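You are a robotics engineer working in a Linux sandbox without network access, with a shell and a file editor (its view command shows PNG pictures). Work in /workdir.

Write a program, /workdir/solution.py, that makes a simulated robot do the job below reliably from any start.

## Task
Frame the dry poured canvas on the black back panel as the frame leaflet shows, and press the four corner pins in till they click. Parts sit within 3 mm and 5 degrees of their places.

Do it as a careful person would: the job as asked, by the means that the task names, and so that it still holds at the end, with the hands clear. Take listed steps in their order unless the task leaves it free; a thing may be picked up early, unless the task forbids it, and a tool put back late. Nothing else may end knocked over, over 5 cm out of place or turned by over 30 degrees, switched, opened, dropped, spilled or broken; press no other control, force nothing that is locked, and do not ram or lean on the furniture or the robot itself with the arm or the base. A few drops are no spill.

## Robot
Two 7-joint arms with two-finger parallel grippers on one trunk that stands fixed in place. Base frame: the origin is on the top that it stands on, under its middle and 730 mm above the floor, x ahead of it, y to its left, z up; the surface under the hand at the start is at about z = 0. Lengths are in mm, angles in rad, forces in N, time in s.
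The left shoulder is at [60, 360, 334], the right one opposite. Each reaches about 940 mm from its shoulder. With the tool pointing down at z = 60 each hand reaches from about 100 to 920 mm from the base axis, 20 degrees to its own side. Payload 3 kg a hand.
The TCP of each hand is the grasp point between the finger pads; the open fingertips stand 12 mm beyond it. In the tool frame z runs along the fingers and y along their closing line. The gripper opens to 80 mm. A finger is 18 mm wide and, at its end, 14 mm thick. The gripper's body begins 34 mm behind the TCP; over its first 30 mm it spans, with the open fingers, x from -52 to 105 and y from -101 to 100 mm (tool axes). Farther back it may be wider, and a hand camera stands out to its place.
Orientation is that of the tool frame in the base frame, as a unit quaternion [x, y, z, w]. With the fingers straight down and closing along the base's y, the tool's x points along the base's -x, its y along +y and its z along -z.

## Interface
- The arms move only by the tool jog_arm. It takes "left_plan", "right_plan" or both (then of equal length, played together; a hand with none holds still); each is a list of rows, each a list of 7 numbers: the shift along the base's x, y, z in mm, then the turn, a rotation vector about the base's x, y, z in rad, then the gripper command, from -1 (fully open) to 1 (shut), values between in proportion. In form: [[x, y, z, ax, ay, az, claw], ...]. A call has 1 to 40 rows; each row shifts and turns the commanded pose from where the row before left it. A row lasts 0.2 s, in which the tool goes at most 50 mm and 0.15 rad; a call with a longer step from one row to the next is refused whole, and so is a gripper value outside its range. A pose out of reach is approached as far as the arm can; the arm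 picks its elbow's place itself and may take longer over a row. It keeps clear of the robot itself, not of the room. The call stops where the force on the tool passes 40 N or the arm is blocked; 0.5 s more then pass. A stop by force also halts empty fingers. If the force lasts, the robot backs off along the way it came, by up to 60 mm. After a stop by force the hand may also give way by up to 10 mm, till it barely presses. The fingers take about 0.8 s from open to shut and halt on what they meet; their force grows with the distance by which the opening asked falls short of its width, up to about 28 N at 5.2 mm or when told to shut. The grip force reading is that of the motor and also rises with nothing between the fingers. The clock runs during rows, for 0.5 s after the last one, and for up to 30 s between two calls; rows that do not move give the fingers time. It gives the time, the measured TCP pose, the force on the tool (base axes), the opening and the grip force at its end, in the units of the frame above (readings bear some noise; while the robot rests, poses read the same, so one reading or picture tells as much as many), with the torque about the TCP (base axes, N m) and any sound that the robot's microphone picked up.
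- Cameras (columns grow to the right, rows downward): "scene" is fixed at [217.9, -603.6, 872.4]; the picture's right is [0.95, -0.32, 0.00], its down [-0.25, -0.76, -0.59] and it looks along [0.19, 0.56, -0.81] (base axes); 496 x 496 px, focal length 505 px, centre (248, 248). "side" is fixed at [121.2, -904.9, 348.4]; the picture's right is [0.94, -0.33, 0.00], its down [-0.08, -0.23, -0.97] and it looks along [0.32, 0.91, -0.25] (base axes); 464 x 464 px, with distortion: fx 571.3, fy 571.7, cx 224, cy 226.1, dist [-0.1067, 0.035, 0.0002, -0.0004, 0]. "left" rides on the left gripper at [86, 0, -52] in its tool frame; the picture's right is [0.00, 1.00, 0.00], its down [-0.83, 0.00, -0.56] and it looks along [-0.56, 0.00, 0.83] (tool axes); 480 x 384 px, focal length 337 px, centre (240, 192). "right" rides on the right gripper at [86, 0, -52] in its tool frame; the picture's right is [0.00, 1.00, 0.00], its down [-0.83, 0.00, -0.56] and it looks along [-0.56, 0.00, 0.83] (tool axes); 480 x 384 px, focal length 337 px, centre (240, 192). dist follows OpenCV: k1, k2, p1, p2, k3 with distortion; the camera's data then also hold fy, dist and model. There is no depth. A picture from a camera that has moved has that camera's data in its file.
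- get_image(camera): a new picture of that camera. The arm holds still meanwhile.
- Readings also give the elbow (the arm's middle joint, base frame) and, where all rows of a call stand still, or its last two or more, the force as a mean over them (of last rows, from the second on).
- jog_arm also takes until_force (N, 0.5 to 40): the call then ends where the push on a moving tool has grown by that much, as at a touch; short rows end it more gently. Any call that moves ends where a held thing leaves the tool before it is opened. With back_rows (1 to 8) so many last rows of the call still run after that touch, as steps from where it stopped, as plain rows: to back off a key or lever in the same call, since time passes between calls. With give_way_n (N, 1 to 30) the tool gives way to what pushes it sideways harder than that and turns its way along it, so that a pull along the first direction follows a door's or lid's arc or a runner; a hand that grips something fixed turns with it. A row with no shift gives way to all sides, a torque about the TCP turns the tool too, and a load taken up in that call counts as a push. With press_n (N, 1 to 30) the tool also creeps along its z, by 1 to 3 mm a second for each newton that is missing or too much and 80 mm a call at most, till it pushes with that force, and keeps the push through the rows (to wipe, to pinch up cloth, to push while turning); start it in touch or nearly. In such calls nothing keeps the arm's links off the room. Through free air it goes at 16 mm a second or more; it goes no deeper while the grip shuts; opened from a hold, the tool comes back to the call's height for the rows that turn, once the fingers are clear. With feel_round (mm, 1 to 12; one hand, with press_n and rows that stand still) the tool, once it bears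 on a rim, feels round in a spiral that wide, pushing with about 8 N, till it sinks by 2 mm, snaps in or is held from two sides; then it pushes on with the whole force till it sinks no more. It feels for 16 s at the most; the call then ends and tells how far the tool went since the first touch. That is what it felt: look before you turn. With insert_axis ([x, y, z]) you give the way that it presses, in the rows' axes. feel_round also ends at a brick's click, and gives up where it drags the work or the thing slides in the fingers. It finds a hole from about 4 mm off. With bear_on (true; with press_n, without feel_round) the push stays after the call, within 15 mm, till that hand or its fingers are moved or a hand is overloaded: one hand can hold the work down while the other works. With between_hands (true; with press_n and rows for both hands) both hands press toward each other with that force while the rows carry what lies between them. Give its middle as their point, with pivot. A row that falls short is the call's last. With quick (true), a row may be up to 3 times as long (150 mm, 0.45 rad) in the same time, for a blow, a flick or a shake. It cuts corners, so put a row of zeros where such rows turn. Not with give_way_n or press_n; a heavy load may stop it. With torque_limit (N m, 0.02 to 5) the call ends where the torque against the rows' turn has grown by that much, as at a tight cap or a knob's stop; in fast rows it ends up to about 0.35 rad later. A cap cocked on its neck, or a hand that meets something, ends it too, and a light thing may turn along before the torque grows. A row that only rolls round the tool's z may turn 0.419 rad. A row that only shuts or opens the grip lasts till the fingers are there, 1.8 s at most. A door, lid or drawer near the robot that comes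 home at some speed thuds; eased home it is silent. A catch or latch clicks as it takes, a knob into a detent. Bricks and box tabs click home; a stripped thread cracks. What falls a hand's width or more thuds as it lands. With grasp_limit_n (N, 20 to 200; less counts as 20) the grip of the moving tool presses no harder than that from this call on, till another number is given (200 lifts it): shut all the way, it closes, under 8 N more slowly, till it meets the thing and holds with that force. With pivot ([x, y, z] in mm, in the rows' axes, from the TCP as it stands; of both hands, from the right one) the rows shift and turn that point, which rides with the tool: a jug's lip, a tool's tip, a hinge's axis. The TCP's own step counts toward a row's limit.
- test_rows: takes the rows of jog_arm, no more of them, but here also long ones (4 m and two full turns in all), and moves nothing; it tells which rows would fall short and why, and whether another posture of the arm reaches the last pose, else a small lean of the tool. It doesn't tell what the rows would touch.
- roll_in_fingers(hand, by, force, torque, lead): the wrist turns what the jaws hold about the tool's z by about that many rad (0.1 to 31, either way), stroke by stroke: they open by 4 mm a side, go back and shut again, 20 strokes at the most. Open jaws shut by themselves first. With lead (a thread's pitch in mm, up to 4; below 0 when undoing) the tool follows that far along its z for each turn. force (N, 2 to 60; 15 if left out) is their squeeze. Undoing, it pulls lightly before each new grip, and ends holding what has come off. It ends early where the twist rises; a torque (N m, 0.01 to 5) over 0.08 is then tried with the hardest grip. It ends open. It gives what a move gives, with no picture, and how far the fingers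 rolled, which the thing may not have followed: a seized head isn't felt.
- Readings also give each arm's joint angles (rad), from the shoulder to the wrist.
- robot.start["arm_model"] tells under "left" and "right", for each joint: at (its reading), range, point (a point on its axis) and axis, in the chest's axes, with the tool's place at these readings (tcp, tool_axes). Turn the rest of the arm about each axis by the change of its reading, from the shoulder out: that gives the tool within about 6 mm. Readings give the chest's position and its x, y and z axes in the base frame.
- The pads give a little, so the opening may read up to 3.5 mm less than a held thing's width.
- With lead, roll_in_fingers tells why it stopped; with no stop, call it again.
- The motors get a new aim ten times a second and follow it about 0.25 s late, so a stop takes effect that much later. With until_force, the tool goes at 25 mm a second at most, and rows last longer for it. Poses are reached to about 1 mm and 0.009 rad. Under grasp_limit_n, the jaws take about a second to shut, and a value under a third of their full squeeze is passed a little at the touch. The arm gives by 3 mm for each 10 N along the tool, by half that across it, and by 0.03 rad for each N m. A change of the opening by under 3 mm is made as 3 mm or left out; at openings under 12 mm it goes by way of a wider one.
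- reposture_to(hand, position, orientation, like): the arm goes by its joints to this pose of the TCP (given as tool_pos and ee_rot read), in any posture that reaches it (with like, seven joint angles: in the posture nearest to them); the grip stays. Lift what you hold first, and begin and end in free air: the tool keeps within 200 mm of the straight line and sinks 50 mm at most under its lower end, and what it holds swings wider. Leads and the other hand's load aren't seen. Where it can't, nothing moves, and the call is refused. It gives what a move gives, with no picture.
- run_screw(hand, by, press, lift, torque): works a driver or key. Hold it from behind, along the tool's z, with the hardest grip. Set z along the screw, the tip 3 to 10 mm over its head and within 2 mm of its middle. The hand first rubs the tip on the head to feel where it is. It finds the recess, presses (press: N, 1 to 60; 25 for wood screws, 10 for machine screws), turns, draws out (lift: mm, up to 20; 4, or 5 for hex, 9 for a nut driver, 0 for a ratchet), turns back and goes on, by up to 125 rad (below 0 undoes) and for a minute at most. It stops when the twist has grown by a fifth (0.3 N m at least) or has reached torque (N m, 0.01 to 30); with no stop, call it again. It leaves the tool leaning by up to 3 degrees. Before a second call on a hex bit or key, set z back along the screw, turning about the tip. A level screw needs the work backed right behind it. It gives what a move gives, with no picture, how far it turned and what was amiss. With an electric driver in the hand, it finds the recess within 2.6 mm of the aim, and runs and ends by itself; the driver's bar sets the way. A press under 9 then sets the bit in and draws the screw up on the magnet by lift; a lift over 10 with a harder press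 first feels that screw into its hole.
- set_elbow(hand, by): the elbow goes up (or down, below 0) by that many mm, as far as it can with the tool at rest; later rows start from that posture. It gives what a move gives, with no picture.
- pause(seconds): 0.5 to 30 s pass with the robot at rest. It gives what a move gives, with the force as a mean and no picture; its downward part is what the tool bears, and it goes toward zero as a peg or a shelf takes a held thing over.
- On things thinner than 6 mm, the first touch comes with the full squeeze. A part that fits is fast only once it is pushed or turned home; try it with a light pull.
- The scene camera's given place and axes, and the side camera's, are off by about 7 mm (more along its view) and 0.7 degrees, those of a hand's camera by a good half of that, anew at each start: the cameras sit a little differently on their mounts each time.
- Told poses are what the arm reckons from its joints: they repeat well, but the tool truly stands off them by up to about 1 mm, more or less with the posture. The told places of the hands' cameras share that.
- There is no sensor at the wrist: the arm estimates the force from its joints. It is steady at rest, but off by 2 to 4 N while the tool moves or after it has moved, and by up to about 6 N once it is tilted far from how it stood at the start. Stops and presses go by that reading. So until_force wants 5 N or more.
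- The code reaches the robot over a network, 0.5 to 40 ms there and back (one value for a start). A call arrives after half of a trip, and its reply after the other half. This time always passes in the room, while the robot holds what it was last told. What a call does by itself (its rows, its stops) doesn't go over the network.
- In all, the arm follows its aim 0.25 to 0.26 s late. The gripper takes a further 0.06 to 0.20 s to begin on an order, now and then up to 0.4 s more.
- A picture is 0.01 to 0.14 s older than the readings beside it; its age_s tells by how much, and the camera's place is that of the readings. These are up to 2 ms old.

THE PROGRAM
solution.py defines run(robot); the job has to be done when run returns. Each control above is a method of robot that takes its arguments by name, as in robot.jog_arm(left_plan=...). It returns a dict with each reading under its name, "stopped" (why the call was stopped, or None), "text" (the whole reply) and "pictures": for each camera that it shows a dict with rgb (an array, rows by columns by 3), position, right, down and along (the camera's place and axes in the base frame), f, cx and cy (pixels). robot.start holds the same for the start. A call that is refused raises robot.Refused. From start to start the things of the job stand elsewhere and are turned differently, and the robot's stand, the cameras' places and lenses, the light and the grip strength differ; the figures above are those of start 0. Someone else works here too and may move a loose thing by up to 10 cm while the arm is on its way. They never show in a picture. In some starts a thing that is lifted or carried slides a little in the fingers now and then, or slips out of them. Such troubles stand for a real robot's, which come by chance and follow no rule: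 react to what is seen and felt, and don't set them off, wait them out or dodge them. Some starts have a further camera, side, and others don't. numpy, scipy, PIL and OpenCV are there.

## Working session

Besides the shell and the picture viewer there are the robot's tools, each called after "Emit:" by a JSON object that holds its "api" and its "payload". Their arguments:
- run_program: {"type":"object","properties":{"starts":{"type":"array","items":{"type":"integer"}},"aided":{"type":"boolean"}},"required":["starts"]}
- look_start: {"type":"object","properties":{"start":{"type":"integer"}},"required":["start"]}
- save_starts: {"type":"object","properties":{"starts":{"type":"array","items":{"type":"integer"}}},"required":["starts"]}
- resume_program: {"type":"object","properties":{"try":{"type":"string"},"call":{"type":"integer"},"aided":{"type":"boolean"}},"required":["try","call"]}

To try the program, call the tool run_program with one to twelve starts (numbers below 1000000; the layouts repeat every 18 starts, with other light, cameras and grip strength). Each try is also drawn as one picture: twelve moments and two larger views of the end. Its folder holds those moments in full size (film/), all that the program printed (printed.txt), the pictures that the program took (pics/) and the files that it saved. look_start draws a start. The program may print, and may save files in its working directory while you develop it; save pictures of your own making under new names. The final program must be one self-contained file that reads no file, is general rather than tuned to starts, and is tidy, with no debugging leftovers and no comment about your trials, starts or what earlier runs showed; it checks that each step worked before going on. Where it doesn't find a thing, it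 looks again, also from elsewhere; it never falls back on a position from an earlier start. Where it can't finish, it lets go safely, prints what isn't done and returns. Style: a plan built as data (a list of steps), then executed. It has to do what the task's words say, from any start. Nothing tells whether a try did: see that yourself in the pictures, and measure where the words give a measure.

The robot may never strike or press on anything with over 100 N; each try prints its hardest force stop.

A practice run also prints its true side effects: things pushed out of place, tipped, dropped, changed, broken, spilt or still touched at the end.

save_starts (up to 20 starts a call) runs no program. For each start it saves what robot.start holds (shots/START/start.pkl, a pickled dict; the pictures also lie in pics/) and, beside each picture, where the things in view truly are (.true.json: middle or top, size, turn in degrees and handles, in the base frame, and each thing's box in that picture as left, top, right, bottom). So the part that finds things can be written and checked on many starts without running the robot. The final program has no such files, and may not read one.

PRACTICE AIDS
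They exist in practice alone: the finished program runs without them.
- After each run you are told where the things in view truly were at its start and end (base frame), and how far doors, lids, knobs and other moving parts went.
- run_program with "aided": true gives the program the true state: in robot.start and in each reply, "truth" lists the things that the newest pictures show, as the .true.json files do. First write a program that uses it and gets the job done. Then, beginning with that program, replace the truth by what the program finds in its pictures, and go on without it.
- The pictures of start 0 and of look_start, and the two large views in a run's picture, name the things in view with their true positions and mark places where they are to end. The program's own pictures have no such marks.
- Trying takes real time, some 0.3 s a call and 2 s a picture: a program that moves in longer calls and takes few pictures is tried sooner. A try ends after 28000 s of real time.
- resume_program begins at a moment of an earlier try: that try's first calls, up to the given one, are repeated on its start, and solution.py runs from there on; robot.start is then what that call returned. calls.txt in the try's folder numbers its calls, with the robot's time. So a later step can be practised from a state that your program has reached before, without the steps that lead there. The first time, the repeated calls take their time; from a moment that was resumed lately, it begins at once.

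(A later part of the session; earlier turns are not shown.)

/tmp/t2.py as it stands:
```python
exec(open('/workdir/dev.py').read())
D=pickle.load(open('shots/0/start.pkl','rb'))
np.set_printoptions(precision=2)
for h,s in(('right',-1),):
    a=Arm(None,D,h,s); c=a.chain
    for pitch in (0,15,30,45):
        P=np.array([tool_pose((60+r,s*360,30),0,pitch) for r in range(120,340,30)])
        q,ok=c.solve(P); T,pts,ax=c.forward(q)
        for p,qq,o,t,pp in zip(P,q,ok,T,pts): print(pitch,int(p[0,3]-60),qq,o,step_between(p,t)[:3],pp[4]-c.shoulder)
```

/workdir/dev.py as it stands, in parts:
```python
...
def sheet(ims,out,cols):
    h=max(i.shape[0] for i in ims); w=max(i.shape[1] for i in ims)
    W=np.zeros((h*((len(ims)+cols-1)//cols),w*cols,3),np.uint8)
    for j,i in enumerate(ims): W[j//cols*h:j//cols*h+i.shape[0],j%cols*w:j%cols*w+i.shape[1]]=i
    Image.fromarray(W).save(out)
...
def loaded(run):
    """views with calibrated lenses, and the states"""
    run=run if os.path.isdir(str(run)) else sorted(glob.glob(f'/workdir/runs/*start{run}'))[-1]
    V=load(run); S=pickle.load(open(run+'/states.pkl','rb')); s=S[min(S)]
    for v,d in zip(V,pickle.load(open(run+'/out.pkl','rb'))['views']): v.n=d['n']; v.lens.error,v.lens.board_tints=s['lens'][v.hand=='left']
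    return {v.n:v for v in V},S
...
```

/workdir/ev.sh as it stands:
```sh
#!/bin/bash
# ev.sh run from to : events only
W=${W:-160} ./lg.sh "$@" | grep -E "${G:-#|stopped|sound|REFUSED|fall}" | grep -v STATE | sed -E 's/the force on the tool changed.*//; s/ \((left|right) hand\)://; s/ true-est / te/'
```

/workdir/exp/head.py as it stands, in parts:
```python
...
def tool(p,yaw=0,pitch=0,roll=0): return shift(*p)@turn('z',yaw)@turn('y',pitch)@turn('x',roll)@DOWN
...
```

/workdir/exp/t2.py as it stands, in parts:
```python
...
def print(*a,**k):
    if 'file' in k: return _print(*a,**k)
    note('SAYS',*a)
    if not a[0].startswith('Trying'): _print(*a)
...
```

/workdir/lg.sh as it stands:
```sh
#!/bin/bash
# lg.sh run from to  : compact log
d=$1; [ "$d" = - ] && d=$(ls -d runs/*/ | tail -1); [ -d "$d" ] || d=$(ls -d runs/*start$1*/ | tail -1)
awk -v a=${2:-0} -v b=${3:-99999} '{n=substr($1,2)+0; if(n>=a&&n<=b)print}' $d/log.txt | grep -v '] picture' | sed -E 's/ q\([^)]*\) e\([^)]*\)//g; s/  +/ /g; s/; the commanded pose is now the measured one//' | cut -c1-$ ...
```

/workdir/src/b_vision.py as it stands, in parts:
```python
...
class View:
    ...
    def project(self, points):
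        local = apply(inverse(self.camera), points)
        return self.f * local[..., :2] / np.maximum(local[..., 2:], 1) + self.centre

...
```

```bash
cd /workdir; cat src/h_grips.py src/k_job.py exp/rec.py exp/t2.py dev.py
```

```text
# ---------------------------------------------------------------------------------------------
# Choosing how to take a part and how to set it down. Costs are about 1 for each thing that is
# awkward, and infinite for what cannot be done.
# ---------------------------------------------------------------------------------------------

DIRECT, BY_THE_TABLE, BY_THE_OTHER_HAND = 0.0, 4.0, 8.0
LEAST_GAP, RELEASE_GAP = 2.5, 3.5


class Grips:
    """Ways to take a shape, as tool poses in its frame. Each row is a pose, the point that it
    grips, a cost, the detour that the part then makes to its seat, and by how many degrees the
    fingers may come askew."""

    def __init__(self, shape, rows):
        rows = [row for row in rows if not inside(apply(inverse(row[0]), shape.skin), HAND_BOXES, 3).any()]
        self.square, self.detours = np.array([row[0] for row in rows]), np.array([row[3] for row in rows])
        ways = [(shift(*point) @ turn("x", skew) @ shift(*-point) @ G, k, cost + abs(skew) / 12, abs(skew) > 10)
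                for k, (G, point, cost, _, most) in enumerate(rows) for skew in range(-most, most + 1, 10)]
        self.poses, self.rows, self.costs, self.crooked = map(np.array, zip(*ways))
        self.widths = widths_across(shape, self.poses)


def widths_across(shape, grips):
    """How far the fingers must be open to come to these poses on a shape."""
    x, y, z = np.moveaxis(clouds_at(np.linalg.inv(grips), shape.skin), -1, 0)
    return 2 * (abs(y) * ((abs(x) < 11) & (z < FINGERTIP))).max(1)


def tips_at(frame, lean, depth):
    """The tool pose that leans in a frame with z up, with the fingers' lowest corner so deep."""
    corner = np.array([-9 * np.sign(lean), 0, FINGERTIP])
    return frame @ shift(z=-depth) @ turn("y", lean) @ DOWN @ shift(*-corner)


def in_own_view(points):
    """Which points of the tool's frame the hand's camera sees."""
    x, _, z = apply(turn("y", CAMERA_LEAN), points - CAMERA_PLACE).T
    return abs(x) < 0.53 * z


def bar_grips(shape, offsets, depths):
    """Across a bar, from above or from a side. The first depth is the one to seat it with."""
    rows, length = [], shape.size[0]
    for roll, offset in itertools.product((0, 90, -90), sorted({s * x for x in offsets for s in BOTH})):
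        points = apply(turn("x", -roll), shape.skin)
        section = points[abs(points[:, 0] - offset) < 9]
        low, high = section.min(0), section.max(0)
        top = turn("x", roll) @ shift(offset, (low[1] + high[1]) / 2, high[2])
        for depth, flip, lean in itertools.product(depths, (0, 180), (-20, -10, 0, 15, 30, 40)):
            G = tips_at(top @ turn("z", flip) @ shift(5 * np.sign(lean)), lean, depth)
            ends = apply(inverse(G), [(s * length / 2, 0, 0) for s in BOTH])
            cost = (lean / 35) ** 2 + (2.5 * offset / length) ** 2 + 0.7 * (not in_own_view(ends).any())
            detour = DIRECT if depth == depths[0] else BY_THE_TABLE
            if roll:
                leaves_room = offset * G[0, 0] > 0.22 * length and lean <= 0
                detour = BY_THE_OTHER_HAND + BY_THE_TABLE * (not leaves_room)
            rows.append((G, apply(top, (0, 0, -depth / 2)), cost + 0.5 * (depth < 12), detour, 20))
    return Grips(shape, rows)


LYING = turn("y", 83)


def pin_grips():
    """Round the head, round the shaft, or across the head's faces with the fingertips just short
    of the shaft. At a lean of 0 the fingers come from the pin's side, at 90 from beyond its head."""
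    rows, head = [], 20 * UP
    for lean, flip in itertools.product((-55, -45, -35, -20, 0, 12, 24, 32, 39, 45, 52, 60, 70, 80, 90), (0, 180)):
        frame = shift(*head) @ turn("y", 90 + lean) @ turn("z", flip)
        for x, z in ((0, 6.5), (0, 9), (-3.7, 7.9), (3.7, 7.9), (-5, 9), (5, 9)):
            cost = 0.1 * abs(x) + 0.15 * (z - 6.5)
            rows.append((frame @ shift(-x, 0, -z), head, cost, DIRECT if lean > 20 and not flip else BY_THE_TABLE, 20))
    for lean, flip, along in itertools.product((-15, 0, 15, 30, 45), (0, 180), (5, -3)):
        G = tips_at(shift(z=along) @ inverse(LYING) @ turn("z", flip), lean, 3.2 + along / 8)
        rows.append((G, along * UP, 1.0, BY_THE_TABLE, 30))
    for lean, flip, aside in itertools.product(range(-48, 49, 12), (90, -90), (-5, 0, 5)):
        frame = shift(*head) @ turn("z", lean) @ turn("y", 90) @ turn("z", flip)
        rows.append((frame @ shift(aside, 0, -FINGERTIP - 3.6), head, 1.2 + abs(aside) / 8 + abs(lean) / 48, BY_THE_TABLE, 10))
    return Grips(PIN, rows)


GRIPS = {SPACER: bar_grips(SPACER, (0, 20, 37, 62), (13, 8)), PIN: pin_grips(),
         LOWER_RAIL: bar_grips(LOWER_RAIL, (0, 24, 42, 60), (8, 14)),
         UPPER_RAIL: bar_grips(UPPER_RAIL, (0, 24, 42, 60), (8, 14))}

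# From how far above its seat a part may be let go.
MOST_DROP = {SPACER: 3.0, LOWER_RAIL: 10.0, UPPER_RAIL: 10.0, PIN: 26.0}


def alike(shape, poses):
    """The poses, and all others in which a shape fills the same room."""
    spins = np.array([turn("z", a) for a in range(0, 360, 15 if shape is PIN else 90 if shape is CANVAS else 180)])
    return (np.array(poses)[:, None] @ spins).reshape(-1, 4, 4)


def finger_clouds(poses, widths, gap):
    points = skin(finger_boxes(0, 2 * gap), 5)
    sides = np.repeat(BOTH, len(points) // 2)[:, None] * [0, 0.5, 0]
    return clouds_at(poses, points + np.reshape(widths, (-1, 1, 1)) * sides)


def summed(costs, *stages):
    """Adds to the costs what each stage gives for the indices of the cases that are still open."""
    costs = np.array(costs, float)
    for stage in stages:
        hopeful = np.flatnonzero(np.isfinite(costs))
        for k in range(0, len(hopeful), 400):
            costs[hopeful[k:k + 400]] += stage(hopeful[k:k + 400])
    return costs


def lean_costs(poses):
    return np.where(poses[:, 2, 2] < -0.25, 0.5 * (1 + poses[:, 2, 2]), np.inf)


def hand_costs(arms, poses, relief, costs=0.0):
    """Adds what it costs each arm to bring its hand to these poses, the fingers aside."""
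    costs = summed(costs + lean_costs(poses),
                   lambda k: tightness(relief, clouds_at(poses[k], HAND_SKIN), (2, 1.5), (10, 10)))
    return np.array([summed(costs, lambda k: reach_cost(arm, poses[k], relief)) for arm in arms])


def pick_costs(arms, poses, widths, relief):
    """What it costs each arm to put its fingers round a part at these tool poses."""
    def fingers(k):
        near, far = relief.headroom(finger_clouds(poses[k], widths[k], LEAST_GAP), 1, 4)
        return np.where(near < 0.7, np.inf, 0.7 * ramp(near, 2, 0.7) + ramp(far, 0.7, -2))

    return hand_costs(arms, poses, relief, summed(lean_costs(poses), fingers))


def landings(arms, shape, grips, targets, relief, most_drop):
    """For each arm, grip and target pose of a part, the cost of letting it go there; and for each
    grip and target, how far above the target the hand has to stay."""
    poses = (targets[None] @ grips[:, None]).reshape(-1, 4, 4)
    widths = np.repeat(widths_across(shape, grips), len(targets))

    def needed(k):
        return np.maximum(0.7 - relief.headroom(finger_clouds(poses[k], widths[k], RELEASE_GAP), 1)[0],
                          4 - relief.headroom(clouds_at(poses[k], HAND_SKIN), 3)[0]).clip(0)

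    drops = summed(np.where(np.isfinite(lean_costs(poses)), 0, np.inf), needed)
    poses[:, 2, 3] += np.minimum(drops, most_drop)
    costs = hand_costs(arms, poses, relief, np.where(drops > most_drop, np.inf, (drops / most_drop) ** 2))
    return costs.reshape(len(arms), len(grips), -1), drops.reshape(len(grips), -1)


Pick = collections.namedtuple("Pick", "cost part arm grip square width detour")


def best_picks(arms, part, seats, relief):
    """Different ways to take a part that is to go to one of the seats, cheapest first."""
    grips, spins = GRIPS[part.shape], np.eye(4)[None]
    if part.shape is PIN:
        spins = alike(PIN, spins) if part.T[2, 2] > 0.9 else np.array([turn("z", a) for a in (0, -10, 10)])
    poses = (spins[:, None] @ grips.poses).reshape(-1, 4, 4)
    rows, widths, crooked, own_costs = (np.tile(a, len(spins)) for a in (grips.rows, grips.widths, grips.crooked, grips.costs))
    costs = pick_costs(arms, part.T @ poses, widths, relief) + own_costs
    onward = np.tile(np.maximum(grips.detours, BY_THE_TABLE), (len(arms), 1))
    direct = [row for row in np.unique(rows[np.isfinite(costs.min(0)) & ~crooked]) if grips.detours[row] == DIRECT]
    if direct and len(seats):
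        seating, _ = landings(arms, part.shape, grips.square[direct], alike(part.shape, seats), relief, MOST_DROP[part.shape])
        onward[:, direct] = np.minimum(seating.min(2), BY_THE_TABLE)
    detours = np.maximum(onward[:, rows], BY_THE_TABLE * crooked)
    costs += detours
    picks, hands = [], clouds_at(poses, np.array([(0, 0, -150), (100, 0, -60)]))
    while len(picks) < 12 and np.isfinite(costs.min()):
        a, k = np.unravel_index(costs.argmin(), costs.shape)
        square = spins[k // len(grips.rows)] @ grips.square[rows[k]]
        picks.append(Pick(costs[a, k], part, arms[a], poses[k], square, widths[k], detours[a, k]))
        costs[a, abs(hands - hands[k]).max((1, 2)) < 30] = np.inf
    return picks


# ---------------------------------------------------------------------------------------------
# The job.
# ---------------------------------------------------------------------------------------------

SEATED = 2.6
SPARE_TRIES = 8


def picks_of(shop, part, to_seat):
    return best_picks(shop.arms, part, shop.free_seats(part.shape) if to_seat else [], shop.relief(part))


def move(shop, part, to_seat):
    """Takes a part to a free seat if that is wanted and can be done, or else to a better place."""
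    reached = (pick for pick in picks_of(shop, part, to_seat) if shop.within_reach(pick.arm, part.T @ pick.grip))
    pick = next(reached, None)
    if pick is None:
        raise Trouble(f"there is no way to take a {part.shape.name}")
    take(shop, pick)
    landing = None
    if to_seat and pick.detour < BY_THE_TABLE:
        landing = best_landing(shop, pick.arm, alike(part.shape, shop.free_seats(part.shape)), MOST_DROP[part.shape])
    if landing:
        (seat_pin if part.shape is PIN else seat_bar)(shop, pick.arm, *landing)
    else:
        lay_down(shop, pick.arm)


def on_panel(shop, part):
    return inside(apply(part.T, part.shape.skin), [box((-100, 100), (-100, 100), (PANEL_TOP, 200), shop.bench)]).any()


def in_hole(shop, pin):
    return pin.T[2, 2] > 0.97 and any(math.dist(S[:2, 3], pin.place[:2]) < 4 for S in shop.free_seats(PIN))


def next_part(shop, shape):
    """The part to deal with next, and the arm for it. What lies on the panel comes first."""
    loose = [part for part in shop.parts if not part.seated]
    for part in loose:
        if part.shape is shape and (misfit(shop, part) < 12 or shape is PIN and in_hole(shop, part)):
            return part, shop.arm_at_work()
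    parts = [part for part in loose if on_panel(shop, part)] or [part for part in loose if part.shape is shape]
    if not parts:
        raise Trouble(f"a {shape.name} is nowhere to be seen")
    picks = [pick for part in parts if part.shape in GRIPS for pick in picks_of(shop, part, part.shape is shape)[:1]]
    if picks:
        pick = min(picks, key=lambda pick: pick.cost)
        return pick.part, pick.arm
    return parts[0], shop.nearer_arm(parts[0].place)


def advance(shop, shape):
    """Looks at one part, and does what brings the parts of this shape nearer to their seats."""
    if shop.missing([shape]):
        search(shop, shape)
    part, arm = next_part(shop, shape)
    if part.shape is PIN is shape and in_hole(shop, part):
        return press_pin(shop, part)
    inspect(shop, arm, part)
    if part.shape is shape and misfit(shop, part) < SEATED:
        part.seated = True
    elif part.shape is CANVAS:
        lay_canvas(shop, part)
    else:
        move(shop, part, part.shape is shape)


def recover(shop):
    """Brings the hands, empty, up out of whatever went wrong."""
    shop.arm_at_work().shunned.append(shop.arm_at_work().goal)
    for arm in shop.arms:
        arm.aim = arm.T
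        if arm.load and arm.opening < 1.5:
            arm.load.T = arm.T @ arm.hold
            shop.forget(arm.load)
            arm.load = None
        if arm.load:
            arm.move(shift(z=20) @ arm.aim, speed=6)
            lay_down(shop, arm)
        elif arm.T[2, 3] < 120:
            arm.set_gap(min(max(arm.gap, arm.opening + 2 * RELEASE_GAP), FULL_OPENING))
            arm.move(hover_over(shop, arm.aim, 20), speed=8)


def persist(shop, action, done, tries):
    """Repeats an action till something is done, and recovers from each trouble on the way."""
    troubled = False
    for _ in range(tries):
        try:
            if troubled:
                recover(shop)
            troubled = False
            if done():
                return
            action()
        except Trouble as trouble:
            print(f"Trying again: {trouble}.")
            troubled = True
    if troubled or not done():
        raise Trouble("it was tried too often")


def assemble(shop, shape):
    persist(shop, lambda: advance(shop, shape), lambda: not shop.free_seats(shape), 4 * len(SEATS[shape]) + SPARE_TRIES)


def clear_hands(shop):
    for arm in shop.arms:
        shop.park(arm)


Step = collections.namedtuple("Step", "words action arguments")

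PLAN = [
    Step("find the back panel and the parts", survey, ()),
    Step("set the two spacers on their pegs", assemble, (SPACER,)),
    Step("lay the canvas on the spacers", assemble, (CANVAS,)),
    Step("set the two lower rails on their pegs", assemble, (LOWER_RAIL,)),
    Step("set the two upper rails across them", assemble, (UPPER_RAIL,)),
    Step("press the four corner pins in", assemble, (PIN,)),
    Step("take the hands clear", clear_hands, ()),
]


def run(robot):
    shop = Shop(robot)
    for number, step in enumerate(PLAN):
        try:
            step.action(shop, *step.arguments)
        except Trouble as trouble:
            print(f"Giving up: {trouble}. Not done: {'; '.join(step.words for step in PLAN[number:])}.")
            return
    print("The canvas is framed.")


import pickle, time, traceback, sys
class Rec:
    """dev only: logs every call, keeps every picture"""
    def __init__(s, robot):
        s.r=robot; s.start=robot.start; s.Refused=robot.Refused; s.st=dict(robot.start); s.views=[]; s.n=0; s.log=open('log.txt','w'); s.t0=time.time()
        global REC; REC=s
    def p(s,*a): print(f'[{s.n}]',*a,file=s.log,flush=True)
    def who(s):
        f=sys._getframe(2); names=[]
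        while f and f.f_code.co_name not in('run','real_run'):
            if f.f_code.co_name not in('drive','move','<listcomp>','<lambda>','<genexpr>','<dictcomp>','g','act','persist','assemble','advance','go','travel','look'): names.append(f.f_code.co_name)
            f=f.f_back
        return '/'.join(names[::-1])
    def __getattr__(s,name):
        def call(**k):
            s.n+=1; who=s.who()
            try: r=getattr(s.r,name)(**k)
            except s.Refused as e: s.p(name,who,'REFUSED',e); raise
            if name=='get_image':
                h=k['camera']; pic=dict(r['pictures'][h]); pic['rgb']=np.asarray(pic['rgb'],np.uint8)
                s.views.append(dict(tag=who,n=s.n,hand=h,pic=pic,state={a:b for a,b in s.st.items() if a not in('text','pictures','truth','arm_model')},truth=r.get('truth')))
                s.p('picture',len(s.views)-1,who,h)
            elif name=='test_rows': s.p('test',who,r['text'][:300].replace('\n',' '))
            else:
                s.st.update(r); hs=[h for h in('left','right') if h+'_plan' in k or k.get('hand')==h]
                snd=[l for l in r['text'].split('\n') if 'sound' in l.lower() or 'click' in l or 'thud' in l]
                f=lambda v,d=1:' '.join(f'{x:.{d}f}' for x in v)
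                s.p(name[:3],who,{a:b for a,b in k.items() if a in('until_force','press_n','feel_round')} or '','t=%.0f'%r['t'],*[f"{h[0].upper()}{len(k.get(h+'_plan',[]))} p({f(r[h+'_tool_pos'])}) F({f(r[h+'_contact_force'])}) w{r[h+'_gripper_width']} q({f(r[h+'_joint angles'],1)}) e({f(r[h+'_elbow'],0)})" for h in hs],r['stopped'] or '',*snd)
            return r
        return call
    def save(s,**k): pickle.dump(dict(views=s.views,start=s.start,**k),open('out.pkl','wb'))
def note(*a): REC.p('#',*a)
np.set_printoptions(precision=1,suppress=True,linewidth=200)
import functools
def truth_of(part_shape,place):
    N={'spacer':'canvas spacer','lower rail':'lower frame rail','upper rail':'upper frame rail','pin':'corner pin','canvas':'dry poured canvas'}
    tr=[t for t in (REC.views[-1]['truth'] or []) if t['name']==N.get(part_shape.name)]
    if not tr: return ''
    t=min(tr,key=lambda t:math.dist(t['centre'],place)); return 'true-est %s tilt %s'%(np.array(t['centre'])-place,t.get('tilt'))
def deg(T): return untwist(T)*[1,1,1,57.3,57.3,57.3]
def wrap(name,after=None,before=None):
    f=globals()[name]
    def g(*a,**k):
        if before: before(*a,**k)
        r=f(*a,**k)
        if after: after(r,sys._getframe(1).f_code.co_name,*a,**k)
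        return r
    globals()[name]=g
def _fit(r,who,shape,T,*a,**k):
    if who in('last_look','look_at_load','seen_shift','lay_canvas'): note(who,shape.name,'%.2f'%r[0],deg(inverse(T)@r[1]),truth_of(shape,r[1][:3,3]))
wrap('fit',_fit)
def _settled(r,who,g,*a):
    if who=='inspect': note('inspect',g[0][0].name,'%.2f'%r[0],deg(inverse(g[0][1])@r[1].T),truth_of(g[0][0],r[1].place),'at',apply(inverse(SHOP.bench),r[1].place),'misfit %.1f'%misfit(SHOP,r[1]))
wrap('settled',_settled)
def _sighted(r,who,*a):
    for s,p in r: note('sighted',p.shape.name,'%.2f'%s,apply(inverse(SHOP.bench),p.place),'up %.2f'%p.T[2,2],'level',a[-1])
wrap('sighted',_sighted)
def desc(p):
    G=p.square; skew=math.degrees(np.linalg.norm(step_between(G,p.grip)[3:]))
    if p.part.shape is PIN: d='l%d%s'%(round(math.degrees(math.asin(-G[2,2]))),'' if G[2,0]<1e-6 else 'f')+('E' if abs(G[2,1])>.5 else 's' if apply(G,(0,0,8))[2]<12 else '')
    else: d='o%d/p%d'%(apply(G,(0,0,12))[0],round(math.degrees(math.asin(G[0,2]))))
    return '%s %s %s%.1f(%s k%d d%.1f)'%(p.part.shape.name,apply(inverse(SHOP.bench),p.part.place),p.arm.name[0].upper(),p.cost,d,round(skew),p.detour)
wrap('take',before=lambda shop,pick:note('PICK',desc(pick)))
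wrap('best_landing',lambda r,who,*a:note('LAND',r and r[1]))
STATES={}
def keep(shop,*a):
    STATES[REC.n]=dict(bench=shop.bench,scenery=shop.scenery,parts=[(p.shape.name,p.T,p.seated) for p in shop.parts],lost=[(p.shape.name,p.T) for p in shop.lost],lens=[(a.lens.error,a.lens.board_tints) for a in shop.arms],gaps=[a.gap for a in shop.arms],model=shop.readings['arm_model'],step=STEP)
    pickle.dump(STATES,open('states.pkl','wb')); note('STATE',*[x.name for x in a],'cpu %.0f real %.0f'%(time.process_time(),time.time()-REC.t0))
wrap('advance',before=keep)
_print=print
def print(*a,**k):
    if 'file' in k: return _print(*a,**k)
    note('SAYS',*a)
    if not a[0].startswith('Trying'): _print(*a)
_Shop=Shop
RESUME=globals().get('RESUME')
def Shop(robot):
    global SHOP
    if RESUME:
        s=RESUME; robot.start=dict(robot.start,arm_model=s['model']); robot.start.setdefault('chest position',[0,0,333.9])
    SHOP=shop=_Shop(robot)
    if RESUME:
        S={x.name:x for x in SEATS}; shop.bench=s['bench']; shop.scenery=s['scenery']; shop.ground=Relief(shop.scenery+placed(shop.bench,LAUNDRY+WALLS))
        for k,T,seated in s['parts']: shop.parts.append(Part(S[k],T)); shop.parts[-1].seated=seated
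        shop.lost=[Part(S[k],T) for k,T in s['lost']]
        for a,l,g in zip(shop.arms,s['lens'],s['gaps']): a.lens.error,a.lens.board_tints=l; a.gap=g
    return shop
def _step(k,st):
    def act(shop,*a):
        global STEP; STEP=k
        if RESUME and k<RESUME['step'] or k>globals().get('LAST',99): return
        st.action(shop,*a)
    return st._replace(action=act)
PLAN=[_step(k,st) for k,st in enumerate(PLAN)]
real_run=run
def run(robot):
    R=Rec(robot)
    try: real_run(R)
    except Exception: _print(traceback.format_exc())
    note('END cpu %.0f real %.0f'%(time.process_time(),time.time()-REC.t0)); R.save()
import pickle, glob, sys, os, time
for f in sorted(glob.glob('/workdir/src/[a-y]_*.py')):
    exec(compile(open(f).read(), f, 'exec'))
from PIL import Image
np.set_printoptions(precision=1,suppress=True,linewidth=200)
def overlay(view, items, scale=2, crop=None, boxes=()):
    im=cv2.resize(view.rgb.astype(np.uint8),None,fx=scale,fy=scale,interpolation=cv2.INTER_CUBIC)
    allp=[]
    for shape,T in items:
        at,px,n,_=view.drawn(shape,T,boxes); allp.append(px)
        for p in px: cv2.circle(im,tuple(np.round(((p+0.5)*scale-0.5)*16).astype(int)),12,(0,255,255),-1,cv2.LINE_AA,4)
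    if crop is not None:
        c=np.concatenate(allp); c=(c.min(0)+c.max(0))/2*scale if len(c) else view.centre*scale
        im=cv2.getRectSubPix(im,crop,tuple(map(float,c)))
    return im[::-1,::-1]
def sheet(ims,out,cols):
    h=max(i.shape[0] for i in ims); w=max(i.shape[1] for i in ims)
    W=np.zeros((h*((len(ims)+cols-1)//cols),w*cols,3),np.uint8)
    for j,i in enumerate(ims): W[j//cols*h:j//cols*h+i.shape[0],j%cols*w:j%cols*w+i.shape[1]]=i
    Image.fromarray(W).save(out)
def load(run):
    D=pickle.load(open(run+'/out.pkl','rb')); V=[]; L={'left':Lens(),'right':Lens()}
    for v in D['views']:
        h=v['hand']; s=v['state']; T=pose(Rotation.from_quat(s[h+'_ee_rot']).as_matrix(),s[h+'_tool_pos'])
        w=View(v['pic'],L[h],finger_blinds(T,s[h+'_gripper_width'])); w.tool=T; w.tag=v['tag']; w.truth=v['truth']; w.state=s; w.hand=h; V.append(w)
    return V
def truths(V):
    return list({(t['name'],*t['centre']):t for v in V for t in v.truth}.values())
NAMES={'spacer':'canvas spacer','lower rail':'lower frame rail','upper rail':'upper frame rail','pin':'corner pin','canvas':'dry poured canvas'}
class Fake:
    def __init__(s,start): s.start=start
def world(n):
    D=pickle.load(open(f'/workdir/worlds/{n}.pkl','rb')); shop=Shop(Fake(D['start'])); shop.bench=D['bench']; shop.furnish(placed(D['leaflet'],LEAFLET.boxes))
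    S={s.name:s for s in SEATS}; shop.parts=[Part(S[k],T) for k,T in D['parts']]; return shop
def loaded(run):
    """views with calibrated lenses, and the states"""
    run=run if os.path.isdir(str(run)) else sorted(glob.glob(f'/workdir/runs/*start{run}'))[-1]
    V=load(run); S=pickle.load(open(run+'/states.pkl','rb')); s=S[min(S)]
    for v,d in zip(V,pickle.load(open(run+'/out.pkl','rb'))['views']): v.n=d['n']; v.lens.error,v.lens.board_tints=s['lens'][v.hand=='left']
    return {v.n:v for v in V},S
def deg(T): return untwist(T)*[1,1,1,57.3,57.3,57.3]
```

```bash
cd /workdir; G='press_pin|sound' W=200 ./ev.sh 214 | head -50
```

```text
[362] jog seat_pin/press_pin t=1107 L1 p(450.2 130.6 113.7) F(1.0 -2.5 -0.7) w0.0 
[363] rep seat_pin/press_pin/swing t=1110 L0 p(448.8 127.8 119.4) F(0.5 -1.6 -1.0) w0.0 
[364] rep seat_pin/press_pin/swing t=1114 L0 p(443.8 137.8 145.7) F(-0.6 -0.9 -2.1) w0.0 
[365] jog seat_pin/press_pin t=1114 L1 p(442.9 138.2 121.4) F(-0.3 -0.3 -0.3) w0.0 
[366] jog seat_pin/press_pin/touch {'until_force': 6} t=1118 L18 p(443.5 138.3 88.8) F(-0.4 -1.0 -0.6) w0.0 stopped in row 14 
[367] jog seat_pin/press_pin/touch {'until_force': 16} t=1121 L20 p(443.6 138.2 76.1) F(-1.2 -1.0 0.2) w0.0 stopped in row 15 
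[368] jog seat_pin/press_pin/touch {'until_force': 26} t=1123 L11 p(443.5 138.4 76.0) F(-1.8 -1.0 0.8) w0.0 stopped in row 8 
[369] jog seat_pin/press_pin/touch {'until_force': 34} t=1126 L11 p(443.9 138.3 75.9) F(-0.8 -1.0 3.1) w0.0 stopped in row 10 
[370] jog seat_pin/press_pin/touch {'until_force': 6} t=1127 L6 p(443.8 138.3 76.0) F(-0.6 -1.0 1.4) w0.0 stopped in row 3 
[371] jog seat_pin/press_pin t=1128 L5 p(443.2 138.5 121.5) F(-0.7 -2.0 -3.3) w0.0 
[588] jog seat_pin/press_pin t=1416 L1 p(451.9 -49.1 115.0) F(1.9 -2.7 -0.1) w0.0 
[589] rep seat_pin/press_pin/swing t=1419 L0 p(456.1 -56.9 118.1) F(-0.1 -3.0 0.1) w0.0 
[590] rep seat_pin/press_pin/swing t=1423 L0 p(443.7 -42.2 146.3) F(1.6 -1.8 -2.4) w0.0 
[591] jog seat_pin/press_pin t=1424 L1 p(443.5 -41.2 120.8) F(-0.6 -1.7 0.7) w0.0 
[592] jog seat_pin/press_pin/touch {'until_force': 6} t=1426 L18 p(443.7 -41.7 92.4) F(0.5 -0.7 0.9) w0.0 stopped in row 12 
[593] jog seat_pin/press_pin/touch {'until_force': 16} t=1430 L22 p(443.7 -41.8 76.2) F(1.3 -1.2 0.4) w0.0 stopped in row 17 
[594] jog seat_pin/press_pin/touch {'until_force': 26} t=1433 L11 p(443.7 -42.1 76.2) F(1.2 -1.5 1.2) w0.0 stopped in row 9 
[595] jog seat_pin/press_pin/touch {'until_force': 34} t=1436 L11 p(443.8 -41.7 76.1) F(0.7 -0.8 2.6) w0.0 stopped in row 11 
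[596] jog seat_pin/press_pin/touch {'until_force': 6} t=1437 L7 p(443.8 -41.6 76.2) F(0.8 -1.1 1.1) w0.0 stopped in row 4 
[597] jog seat_pin/press_pin t=1438 L5 p(444.1 -42.2 121.4) F(0.3 -0.3 -2.5) w0.0 
[715] jog seat_pin/press_pin t=1600 R1 p(259.9 -35.4 112.9) F(-2.1 0.1 -0.1) w0.0 
[716] rep seat_pin/press_pin/swing t=1601 R0 p(263.9 -42.4 146.3) F(-0.4 -0.3 -0.9) w0.0 
[717] jog seat_pin/press_pin t=1602 R1 p(263.5 -41.4 120.6) F(1.6 0.3 0.5) w0.0 
[718] jog seat_pin/press_pin/touch {'until_force': 6} t=1605 R18 p(263.4 -40.9 90.1) F(0.3 0.4 0.4) w0.0 stopped in row 13 
[719] jog seat_pin/press_pin/touch {'until_force': 16} t=1608 R21 p(263.1 -41.1 76.5) F(-0.2 0.5 3.5) w0.0 stopped in row 14 
[720] jog seat_pin/press_pin/touch {'until_force': 26} t=1611 R12 p(262.9 -41.2 76.5) F(-0.3 0.1 4.5) w0.0 stopped in row 8 
[721] jog seat_pin/press_pin/touch {'until_force': 34} t=1613 R12 p(263.1 -41.1 76.5) F(0.6 0.3 3.1) w0.0 stopped in row 10 
[722] jog seat_pin/press_pin/touch {'until_force': 6} t=1614 R7 p(263.1 -41.4 76.5) F(0.4 -0.2 1.9) w0.0 stopped in row 3 
[723] jog seat_pin/press_pin t=1616 R5 p(263.6 -42.2 121.3) F(1.2 -0.6 -0.8) w0.0 
[768] jog seat_pin/press_pin t=1674 R1 p(283.9 153.3 108.3) F(0.4 1.0 -0.4) w0.0 
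[769] rep seat_pin/press_pin/swing t=1678 R0 p(286.5 153.6 110.1) F(1.5 0.1 0.3) w0.0 
[770] rep seat_pin/press_pin/swing t=1681 R0 p(263.5 138.2 145.9) F(0.6 -0.3 -0.3) w0.0 
[771] jog seat_pin/press_pin t=1682 R1 p(263.3 137.5 121.4) F(0.3 0.2 1.2) w0.0 
[772] jog seat_pin/press_pin/touch {'until_force': 6} t=1686 R18 p(263.2 138.7 76.4) F(0.2 0.3 0.4) w0.0 stopped in row 18 
[773] jog seat_pin/press_pin/touch {'until_force': 16} t=1688 R11 p(263.5 138.5 76.4) F(-0.7 -0.3 2.3) w0.0 stopped in row 7 
[774] jog seat_pin/press_pin/touch {'until_force': 26} t=1690 R11 p(263.6 139.3 75.1) F(1.2 0.3 1.2) w0.0 stopped in row 10 
[775] jog seat_pin/press_pin/touch {'until_force': 34} t=1693 R11 p(263.3 137.3 67.5) F(-0.7 -4.2 16.9) w0.0 
[776] jog seat_pin/press_pin/touch {'until_force': 6} t=1696 R11 p(263.0 136.8 70.1) F(1.2 -0.3 0.5) w0.0 
[777] jog seat_pin/press_pin t=1697 R6 p(263.3 137.2 120.9) F(0.5 -0.3 -0.5) w0.0 
[989] jog seat_pin/press_pin t=2099 R1 p(263.0 135.1 110.7) F(0.7 -0.1 -2.2) w0.0 
[990] rep seat_pin/press_pin/swing t=2102 R0 p(263.6 138.0 121.0) F(0.6 -0.7 0.6) w0.0 
[991] jog seat_pin/press_pin t=2103 R1 p(263.7 138.0 120.9) F(0.4 0.0 -1.5) w0.0 
[992] jog seat_pin/press_pin/touch {'until_force': 6} t=2106 R18 p(263.3 138.4 90.4) F(0.5 0.1 0.6) w0.0 stopped in row 13 
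[993] jog seat_pin/press_pin/touch {'until_force': 16} t=2110 R21 p(263.4 138.7 76.6) F(0.5 -1.1 1.3) w0.0 stopped in row 16 
[994] jog seat_pin/press_pin/touch {'until_force': 26} t=2112 R12 p(263.3 138.6 76.6) F(0.7 0.4 0.6) w0.0 stopped in row 9 
[995] jog seat_pin/press_pin/touch {'until_force': 34} t=2115 R12 p(263.4 139.1 76.6) F(1.0 -0.3 1.4) w0.0 stopped in row 11 
[996] jog seat_pin/press_pin/touch {'until_force': 6} t=2116 R7 p(263.0 138.6 76.6) F(-0.6 -0.5 0.7) w0.0 stopped in row 4 
[997] jog seat_pin/press_pin t=2118 R5 p(263.1 137.6 121.3) F(0.8 0.0 -1.1) w0.0 
```

```bash
cd /workdir; G='#' W=170 ./ev.sh 214 | grep -E 'PICK|look_at_load|seen_shift|SAYS' | head -70
```

```text
[11] # PICK pin [-123.8 72.7 17. ] L1.4(l39 k0 d0.2)
[22] # look_at_load pin 0.67 [-0.5 0.6 -0.7 -0.9 1.5 0. ] te[-0.4 0.6 -0.3] tilt 83
[29] # look_at_load pin 0.78 [ 1.8 0.5 -0. 1. -4.3 -0. ] te[0.3 2.8 0.6] tilt 1
[29] # seen_shift upper rail 0.60 [ 0.4 -0.1 -0. -0. 0. -0.1] te[-0.9 1.2 0.7] tilt 0
[32] # look_at_load pin 0.62 [ 0.7 0.3 0. 0.4 -1.8 -0. ] te[0.1 2.9 0.3] tilt 4
[32] # seen_shift upper rail 0.65 [ 0.4 0.4 -0. -0. 0. -0.1] te[-0.9 1.7 0.7] tilt 0
[36] # look_at_load pin 0.72 [ 0.9 0.1 -0.3 0.5 -2.1 -0. ] te[-0.1 3.9 0.3] tilt 3
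[36] # seen_shift upper rail 0.63 [ 0. -1.4 0. -0. 0. -0.2] te[-1.4 -0.1 0.7] tilt 0
[40] # look_at_load pin 0.59 [-0.1 0.4 0.4 -0.1 -0.1 -0. ] te[0.2 4.1 1. ] tilt 3
[40] # seen_shift upper rail 0.71 [ 0. 0.2 -0. -0. 0. -0.1] te[-1.3 1.5 0.7] tilt 0
[44] # look_at_load pin 0.57 [-0.3 -0.2 0.1 -0.1 0.8 0. ] te[0.3 3.7 1. ] tilt 4
[44] # seen_shift upper rail 0.64 [ 0.5 0.5 -0. -0. 0. -0.1] te[-0.9 1.8 0.7] tilt 0
[48] # look_at_load pin 0.73 [-1.5 -0.2 -0.2 -0.5 3.8 0. ] te[-0.7 2.4 1.1] tilt 4
[48] # seen_shift upper rail 0.68 [ 0.7 0.8 -0. -0. 0. -0.1] te[-0.6 2.1 0.7] tilt 0
[49] # SAYS Trying again: a pin does not go into its hole.
[55] # SAYS Trying again: the left arm refused a move (it found no way there; nothing moved).
[61] # SAYS Trying again: the left arm refused a move (it found no way there; nothing moved).
[69] # look_at_load pin 0.81 [ 0.1 -0.4 0.8 0.1 -0.6 -0. ] te[-0.6 0.2 1.7] tilt 86
[88] # PICK pin [156.1 -34.9 12.3] R2.3(l32 k0 d1.1)
[98] # look_at_load pin 0.68 [ 1.1 -0.7 -0.8 0.1 -1.7 0. ] te[-0.4 -0.9 1. ] tilt 64
[105] # look_at_load pin 0.80 [ 2.6 0.5 0.5 0.7 -6.5 0. ] te[-0.8 -3.7 0.2] tilt 2
[105] # seen_shift upper rail 0.69 [-0.5 -2.5 -0. 0. 0. -0.2] te[-0.4 2.8 0.4] tilt 0
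[108] # look_at_load pin 0.75 [-0.5 -0.1 0. 0.1 1.2 0. ] te[-0.8 -3.6 0.2] tilt 9
[108] # seen_shift upper rail 0.69 [-0. -0.5 -0. 0. 0. -0.1] te[-0.9 0.7 0.4] tilt 0
[112] # look_at_load pin 0.78 [-0. -0.2 -0.2 0.2 0.3 0. ] te[-0.5 -3.2 0.2] tilt 9
[112] # seen_shift upper rail 0.71 [-0. -0.8 -0. 0. 0. -0.1] te[-0.9 1.1 0.4] tilt 0
[116] # look_at_load pin 0.77 [-0.3 0.3 0.3 -0.1 0.5 0. ] te[-0.5 -3.7 0.2] tilt 9
[116] # seen_shift upper rail 0.61 [-0.2 -0.5 -0. 0. 0. -0.1] te[-0.7 0.8 0.4] tilt 0
[120] # look_at_load pin 0.80 [-0.2 -0.4 -0. 0.1 0.4 0. ] te[-1.3 -3.3 0.3] tilt 10
[120] # seen_shift upper rail 0.70 [ 0.2 -0.5 -0. 0. 0. -0.1] te[-1. 0.8 0.4] tilt 0
[124] # look_at_load pin 0.76 [-0.2 -0. -0.1 -0.1 0.5 0. ] te[-0.8 -3.6 0.4] tilt 10
[124] # seen_shift upper rail 0.67 [ 0.2 -0.5 -0. 0. 0. -0.1] te[-1.1 0.7 0.4] tilt 0
[125] # SAYS Trying again: a pin does not go into its hole.
[132] # look_at_load pin 0.81 [-0.7 0.3 0.4 -0.5 1.3 0. ] te[ 0.1 -0.1 1.8] tilt 90
[147] # PICK pin [-209.7 -150.2 5.3] R1.3(l39 k0 d0.3)
[157] # look_at_load pin 0.81 [-0.2 -0.2 -0.5 0.2 0.9 -0. ] te[-0.2 -0. -0.1] tilt 83
[163] # look_at_load pin 0.84 [ 2.4 -0.5 -1.1 0.1 -5.9 -0. ] te[ 0.2 -3.1 0.2] tilt 1
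[163] # seen_shift upper rail 0.57 [ 0.2 1.2 -0. 0. 0. -0.1] te[-1.1 -0.9 0.4] tilt 0
[166] # look_at_load pin 0.78 [ 0.4 -0.2 -0.3 -0. -1. 0. ] te[ 0.1 -4.1 0.3] tilt 5
[166] # seen_shift upper rail 0.67 [ 0.7 0.6 0. 0. 0. -0. ] te[-1.6 -0.3 0.4] tilt 0
[170] # look_at_load pin 0.73 [-0.1 0.1 0.2 0. 0.1 0. ] te[-0.3 -3.6 1. ] tilt 6
[170] # seen_shift upper rail 0.67 [ 0.3 1.4 0. 0. 0. -0.1] te[-1.2 -1.2 0.4] tilt 0
[174] # look_at_load pin 0.79 [-0.6 0.1 0. 0. 1.6 -0. ] te[-0.2 -3. 0. ] tilt 5
[174] # seen_shift upper rail 0.62 [ 0.2 1.6 0. 0. 0. -0.1] te[-1.1 -1.3 0.4] tilt 0
[178] # look_at_load pin 0.76 [ 0.7 0.5 -0.2 0. -1.7 0. ] te[-0.3 -4.5 0.1] tilt 5
[178] # seen_shift upper rail 0.65 [ 0.1 1.3 0. 0. 0. -0.1] te[-1. -1. 0.4] tilt 0
[182] # look_at_load pin 0.77 [-0.1 -0.3 0.2 -0.1 0.1 0. ] te[-0.4 -3.5 1.1] tilt 6
[182] # seen_shift upper rail 0.67 [ 0.3 1.2 -0. 0. 0. -0.1] te[-1.1 -0.9 0.4] tilt 0
[183] # SAYS Trying again: a pin does not go into its hole.
[191] # look_at_load pin 0.84 [-0.6 -0.1 0.5 0.5 1.4 -0. ] te[-0.9 -0.4 2.8] tilt 90
[206] # PICK pin [-208.7 -225.2 5.4] R1.3(l45 k0 d0.2)
[216] # look_at_load pin 0.82 [ 0. -0.7 -0.3 0.4 0.1 0. ] te[-0.8 -0.8 0.2] tilt 83
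[222] # look_at_load pin 0.76 [ 2.3 -0.1 -1.6 0.1 -5.6 -0. ] te[ 0.4 -2.9 1. ] tilt 0
[222] # seen_shift upper rail 0.79 [-0.5 1.5 0. 0. -0. 0.2] te[-0.4 -1.2 0.4] tilt 0
[225] # look_at_load pin 0.75 [ 0.5 -0.2 0.4 0.2 -1.6 0. ] te[ 1.1 -2.9 0.2] tilt 6
[225] # seen_shift upper rail 0.80 [-0.5 1.2 0. 0. -0. 0.2] te[-0.4 -1. 0.4] tilt 0
[229] # look_at_load pin 0.75 [ 0.1 0. 0.1 -0.1 -0.2 0. ] te[ 1.4 -2.7 0.2] tilt 6
[229] # seen_shift upper rail 0.76 [-0.5 1.2 0. 0. -0. 0.2] te[-0.4 -0.9 0.4] tilt 0
[233] # look_at_load pin 0.75 [ 0.1 0.1 -0.2 0. -0.1 0. ] te[ 1.7 -2.9 0.1] tilt 6
[233] # seen_shift upper rail 0.76 [-0.6 1.2 0. 0. -0. 0.1] te[-0.3 -0.9 0.4] tilt 0
[237] # look_at_load pin 0.74 [ 0.1 -0.3 -0. -0.1 -0.2 0. ] te[ 1.3 -3.7 0.3] tilt 6
[237] # seen_shift upper rail 0.80 [-0.3 1.2 0. 0. -0. 0.2] te[-0.6 -1. 0.4] tilt 0
[241] # look_at_load pin 0.72 [-0.1 0.2 0.1 0. 0.3 0. ] te[ 1. -2.7 0.2] tilt 6
[241] # seen_shift upper rail 0.78 [-0.3 1. 0. 0. -0. 0.1] te[-0.6 -0.8 0.4] tilt 0
[242] # SAYS Trying again: a pin does not go into its hole.
[250] # look_at_load pin 0.82 [-2. 1.1 1.1 0.1 5.2 -0. ] te[-0.4 -0.2 0.5] tilt 91
[270] # PICK pin [-89.9 224.3 17. ] L1.3(l45 k0 d0.2)
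[280] # look_at_load pin 0.80 [-0.6 0.8 -0.3 -0.1 2. 0. ] te[-1.3 -0.8 0.6] tilt 84
[286] # look_at_load pin 0.62 [ 2. 0.6 -2. 0.6 -4.5 -0. ] te[-1.5 2. 1.5] tilt 1
[286] # seen_shift upper rail 0.68 [-0. -0.5 -0. 0. 0. -0. ] te[-1.4 0.8 0.7] tilt 0
```

```bash
cd /workdir; rm -f v/a.png; cat > /tmp/b1.py <<'E'
exec(open('/workdir/dev.py').read())
V,S=loaded('runs/026_start214')
ims=[]
for a,b in ((22,29),(98,105),(157,163),(216,222)):
    for n in (a,b):
        v=V[n]
        t=[t for t in v.truth if t['name']=='corner pin']
        t=min(t,key=lambda t:math.dist(t['centre'],v.tool[:3,3]))
        print(n,{k:t[k] for k in t if k not in('name',)} if n==29 else '')
        c=v.project(np.array(t['centre'],float)[None])[0]
        im=cv2.resize(v.rgb.astype(np.uint8),None,fx=2,fy=2,interpolation=cv2.INTER_CUBIC)
        ims.append(cv2.getRectSubPix(im,(360,420),tuple(map(float,c*2)))[::-1,::-1])
sheet(ims,'v/a.png',4)
E
python3 /tmp/b1.py
```

```text
22 
29 {'centre': [443.0, 139.0, 88.0], 'size': [15.0, 15.0, 49.0], 'yaw': 76.0, 'tilt': 1, 'foot_top_z': [63.0, 113.0]}
98 
105 
157 
163 
216 
222 
```

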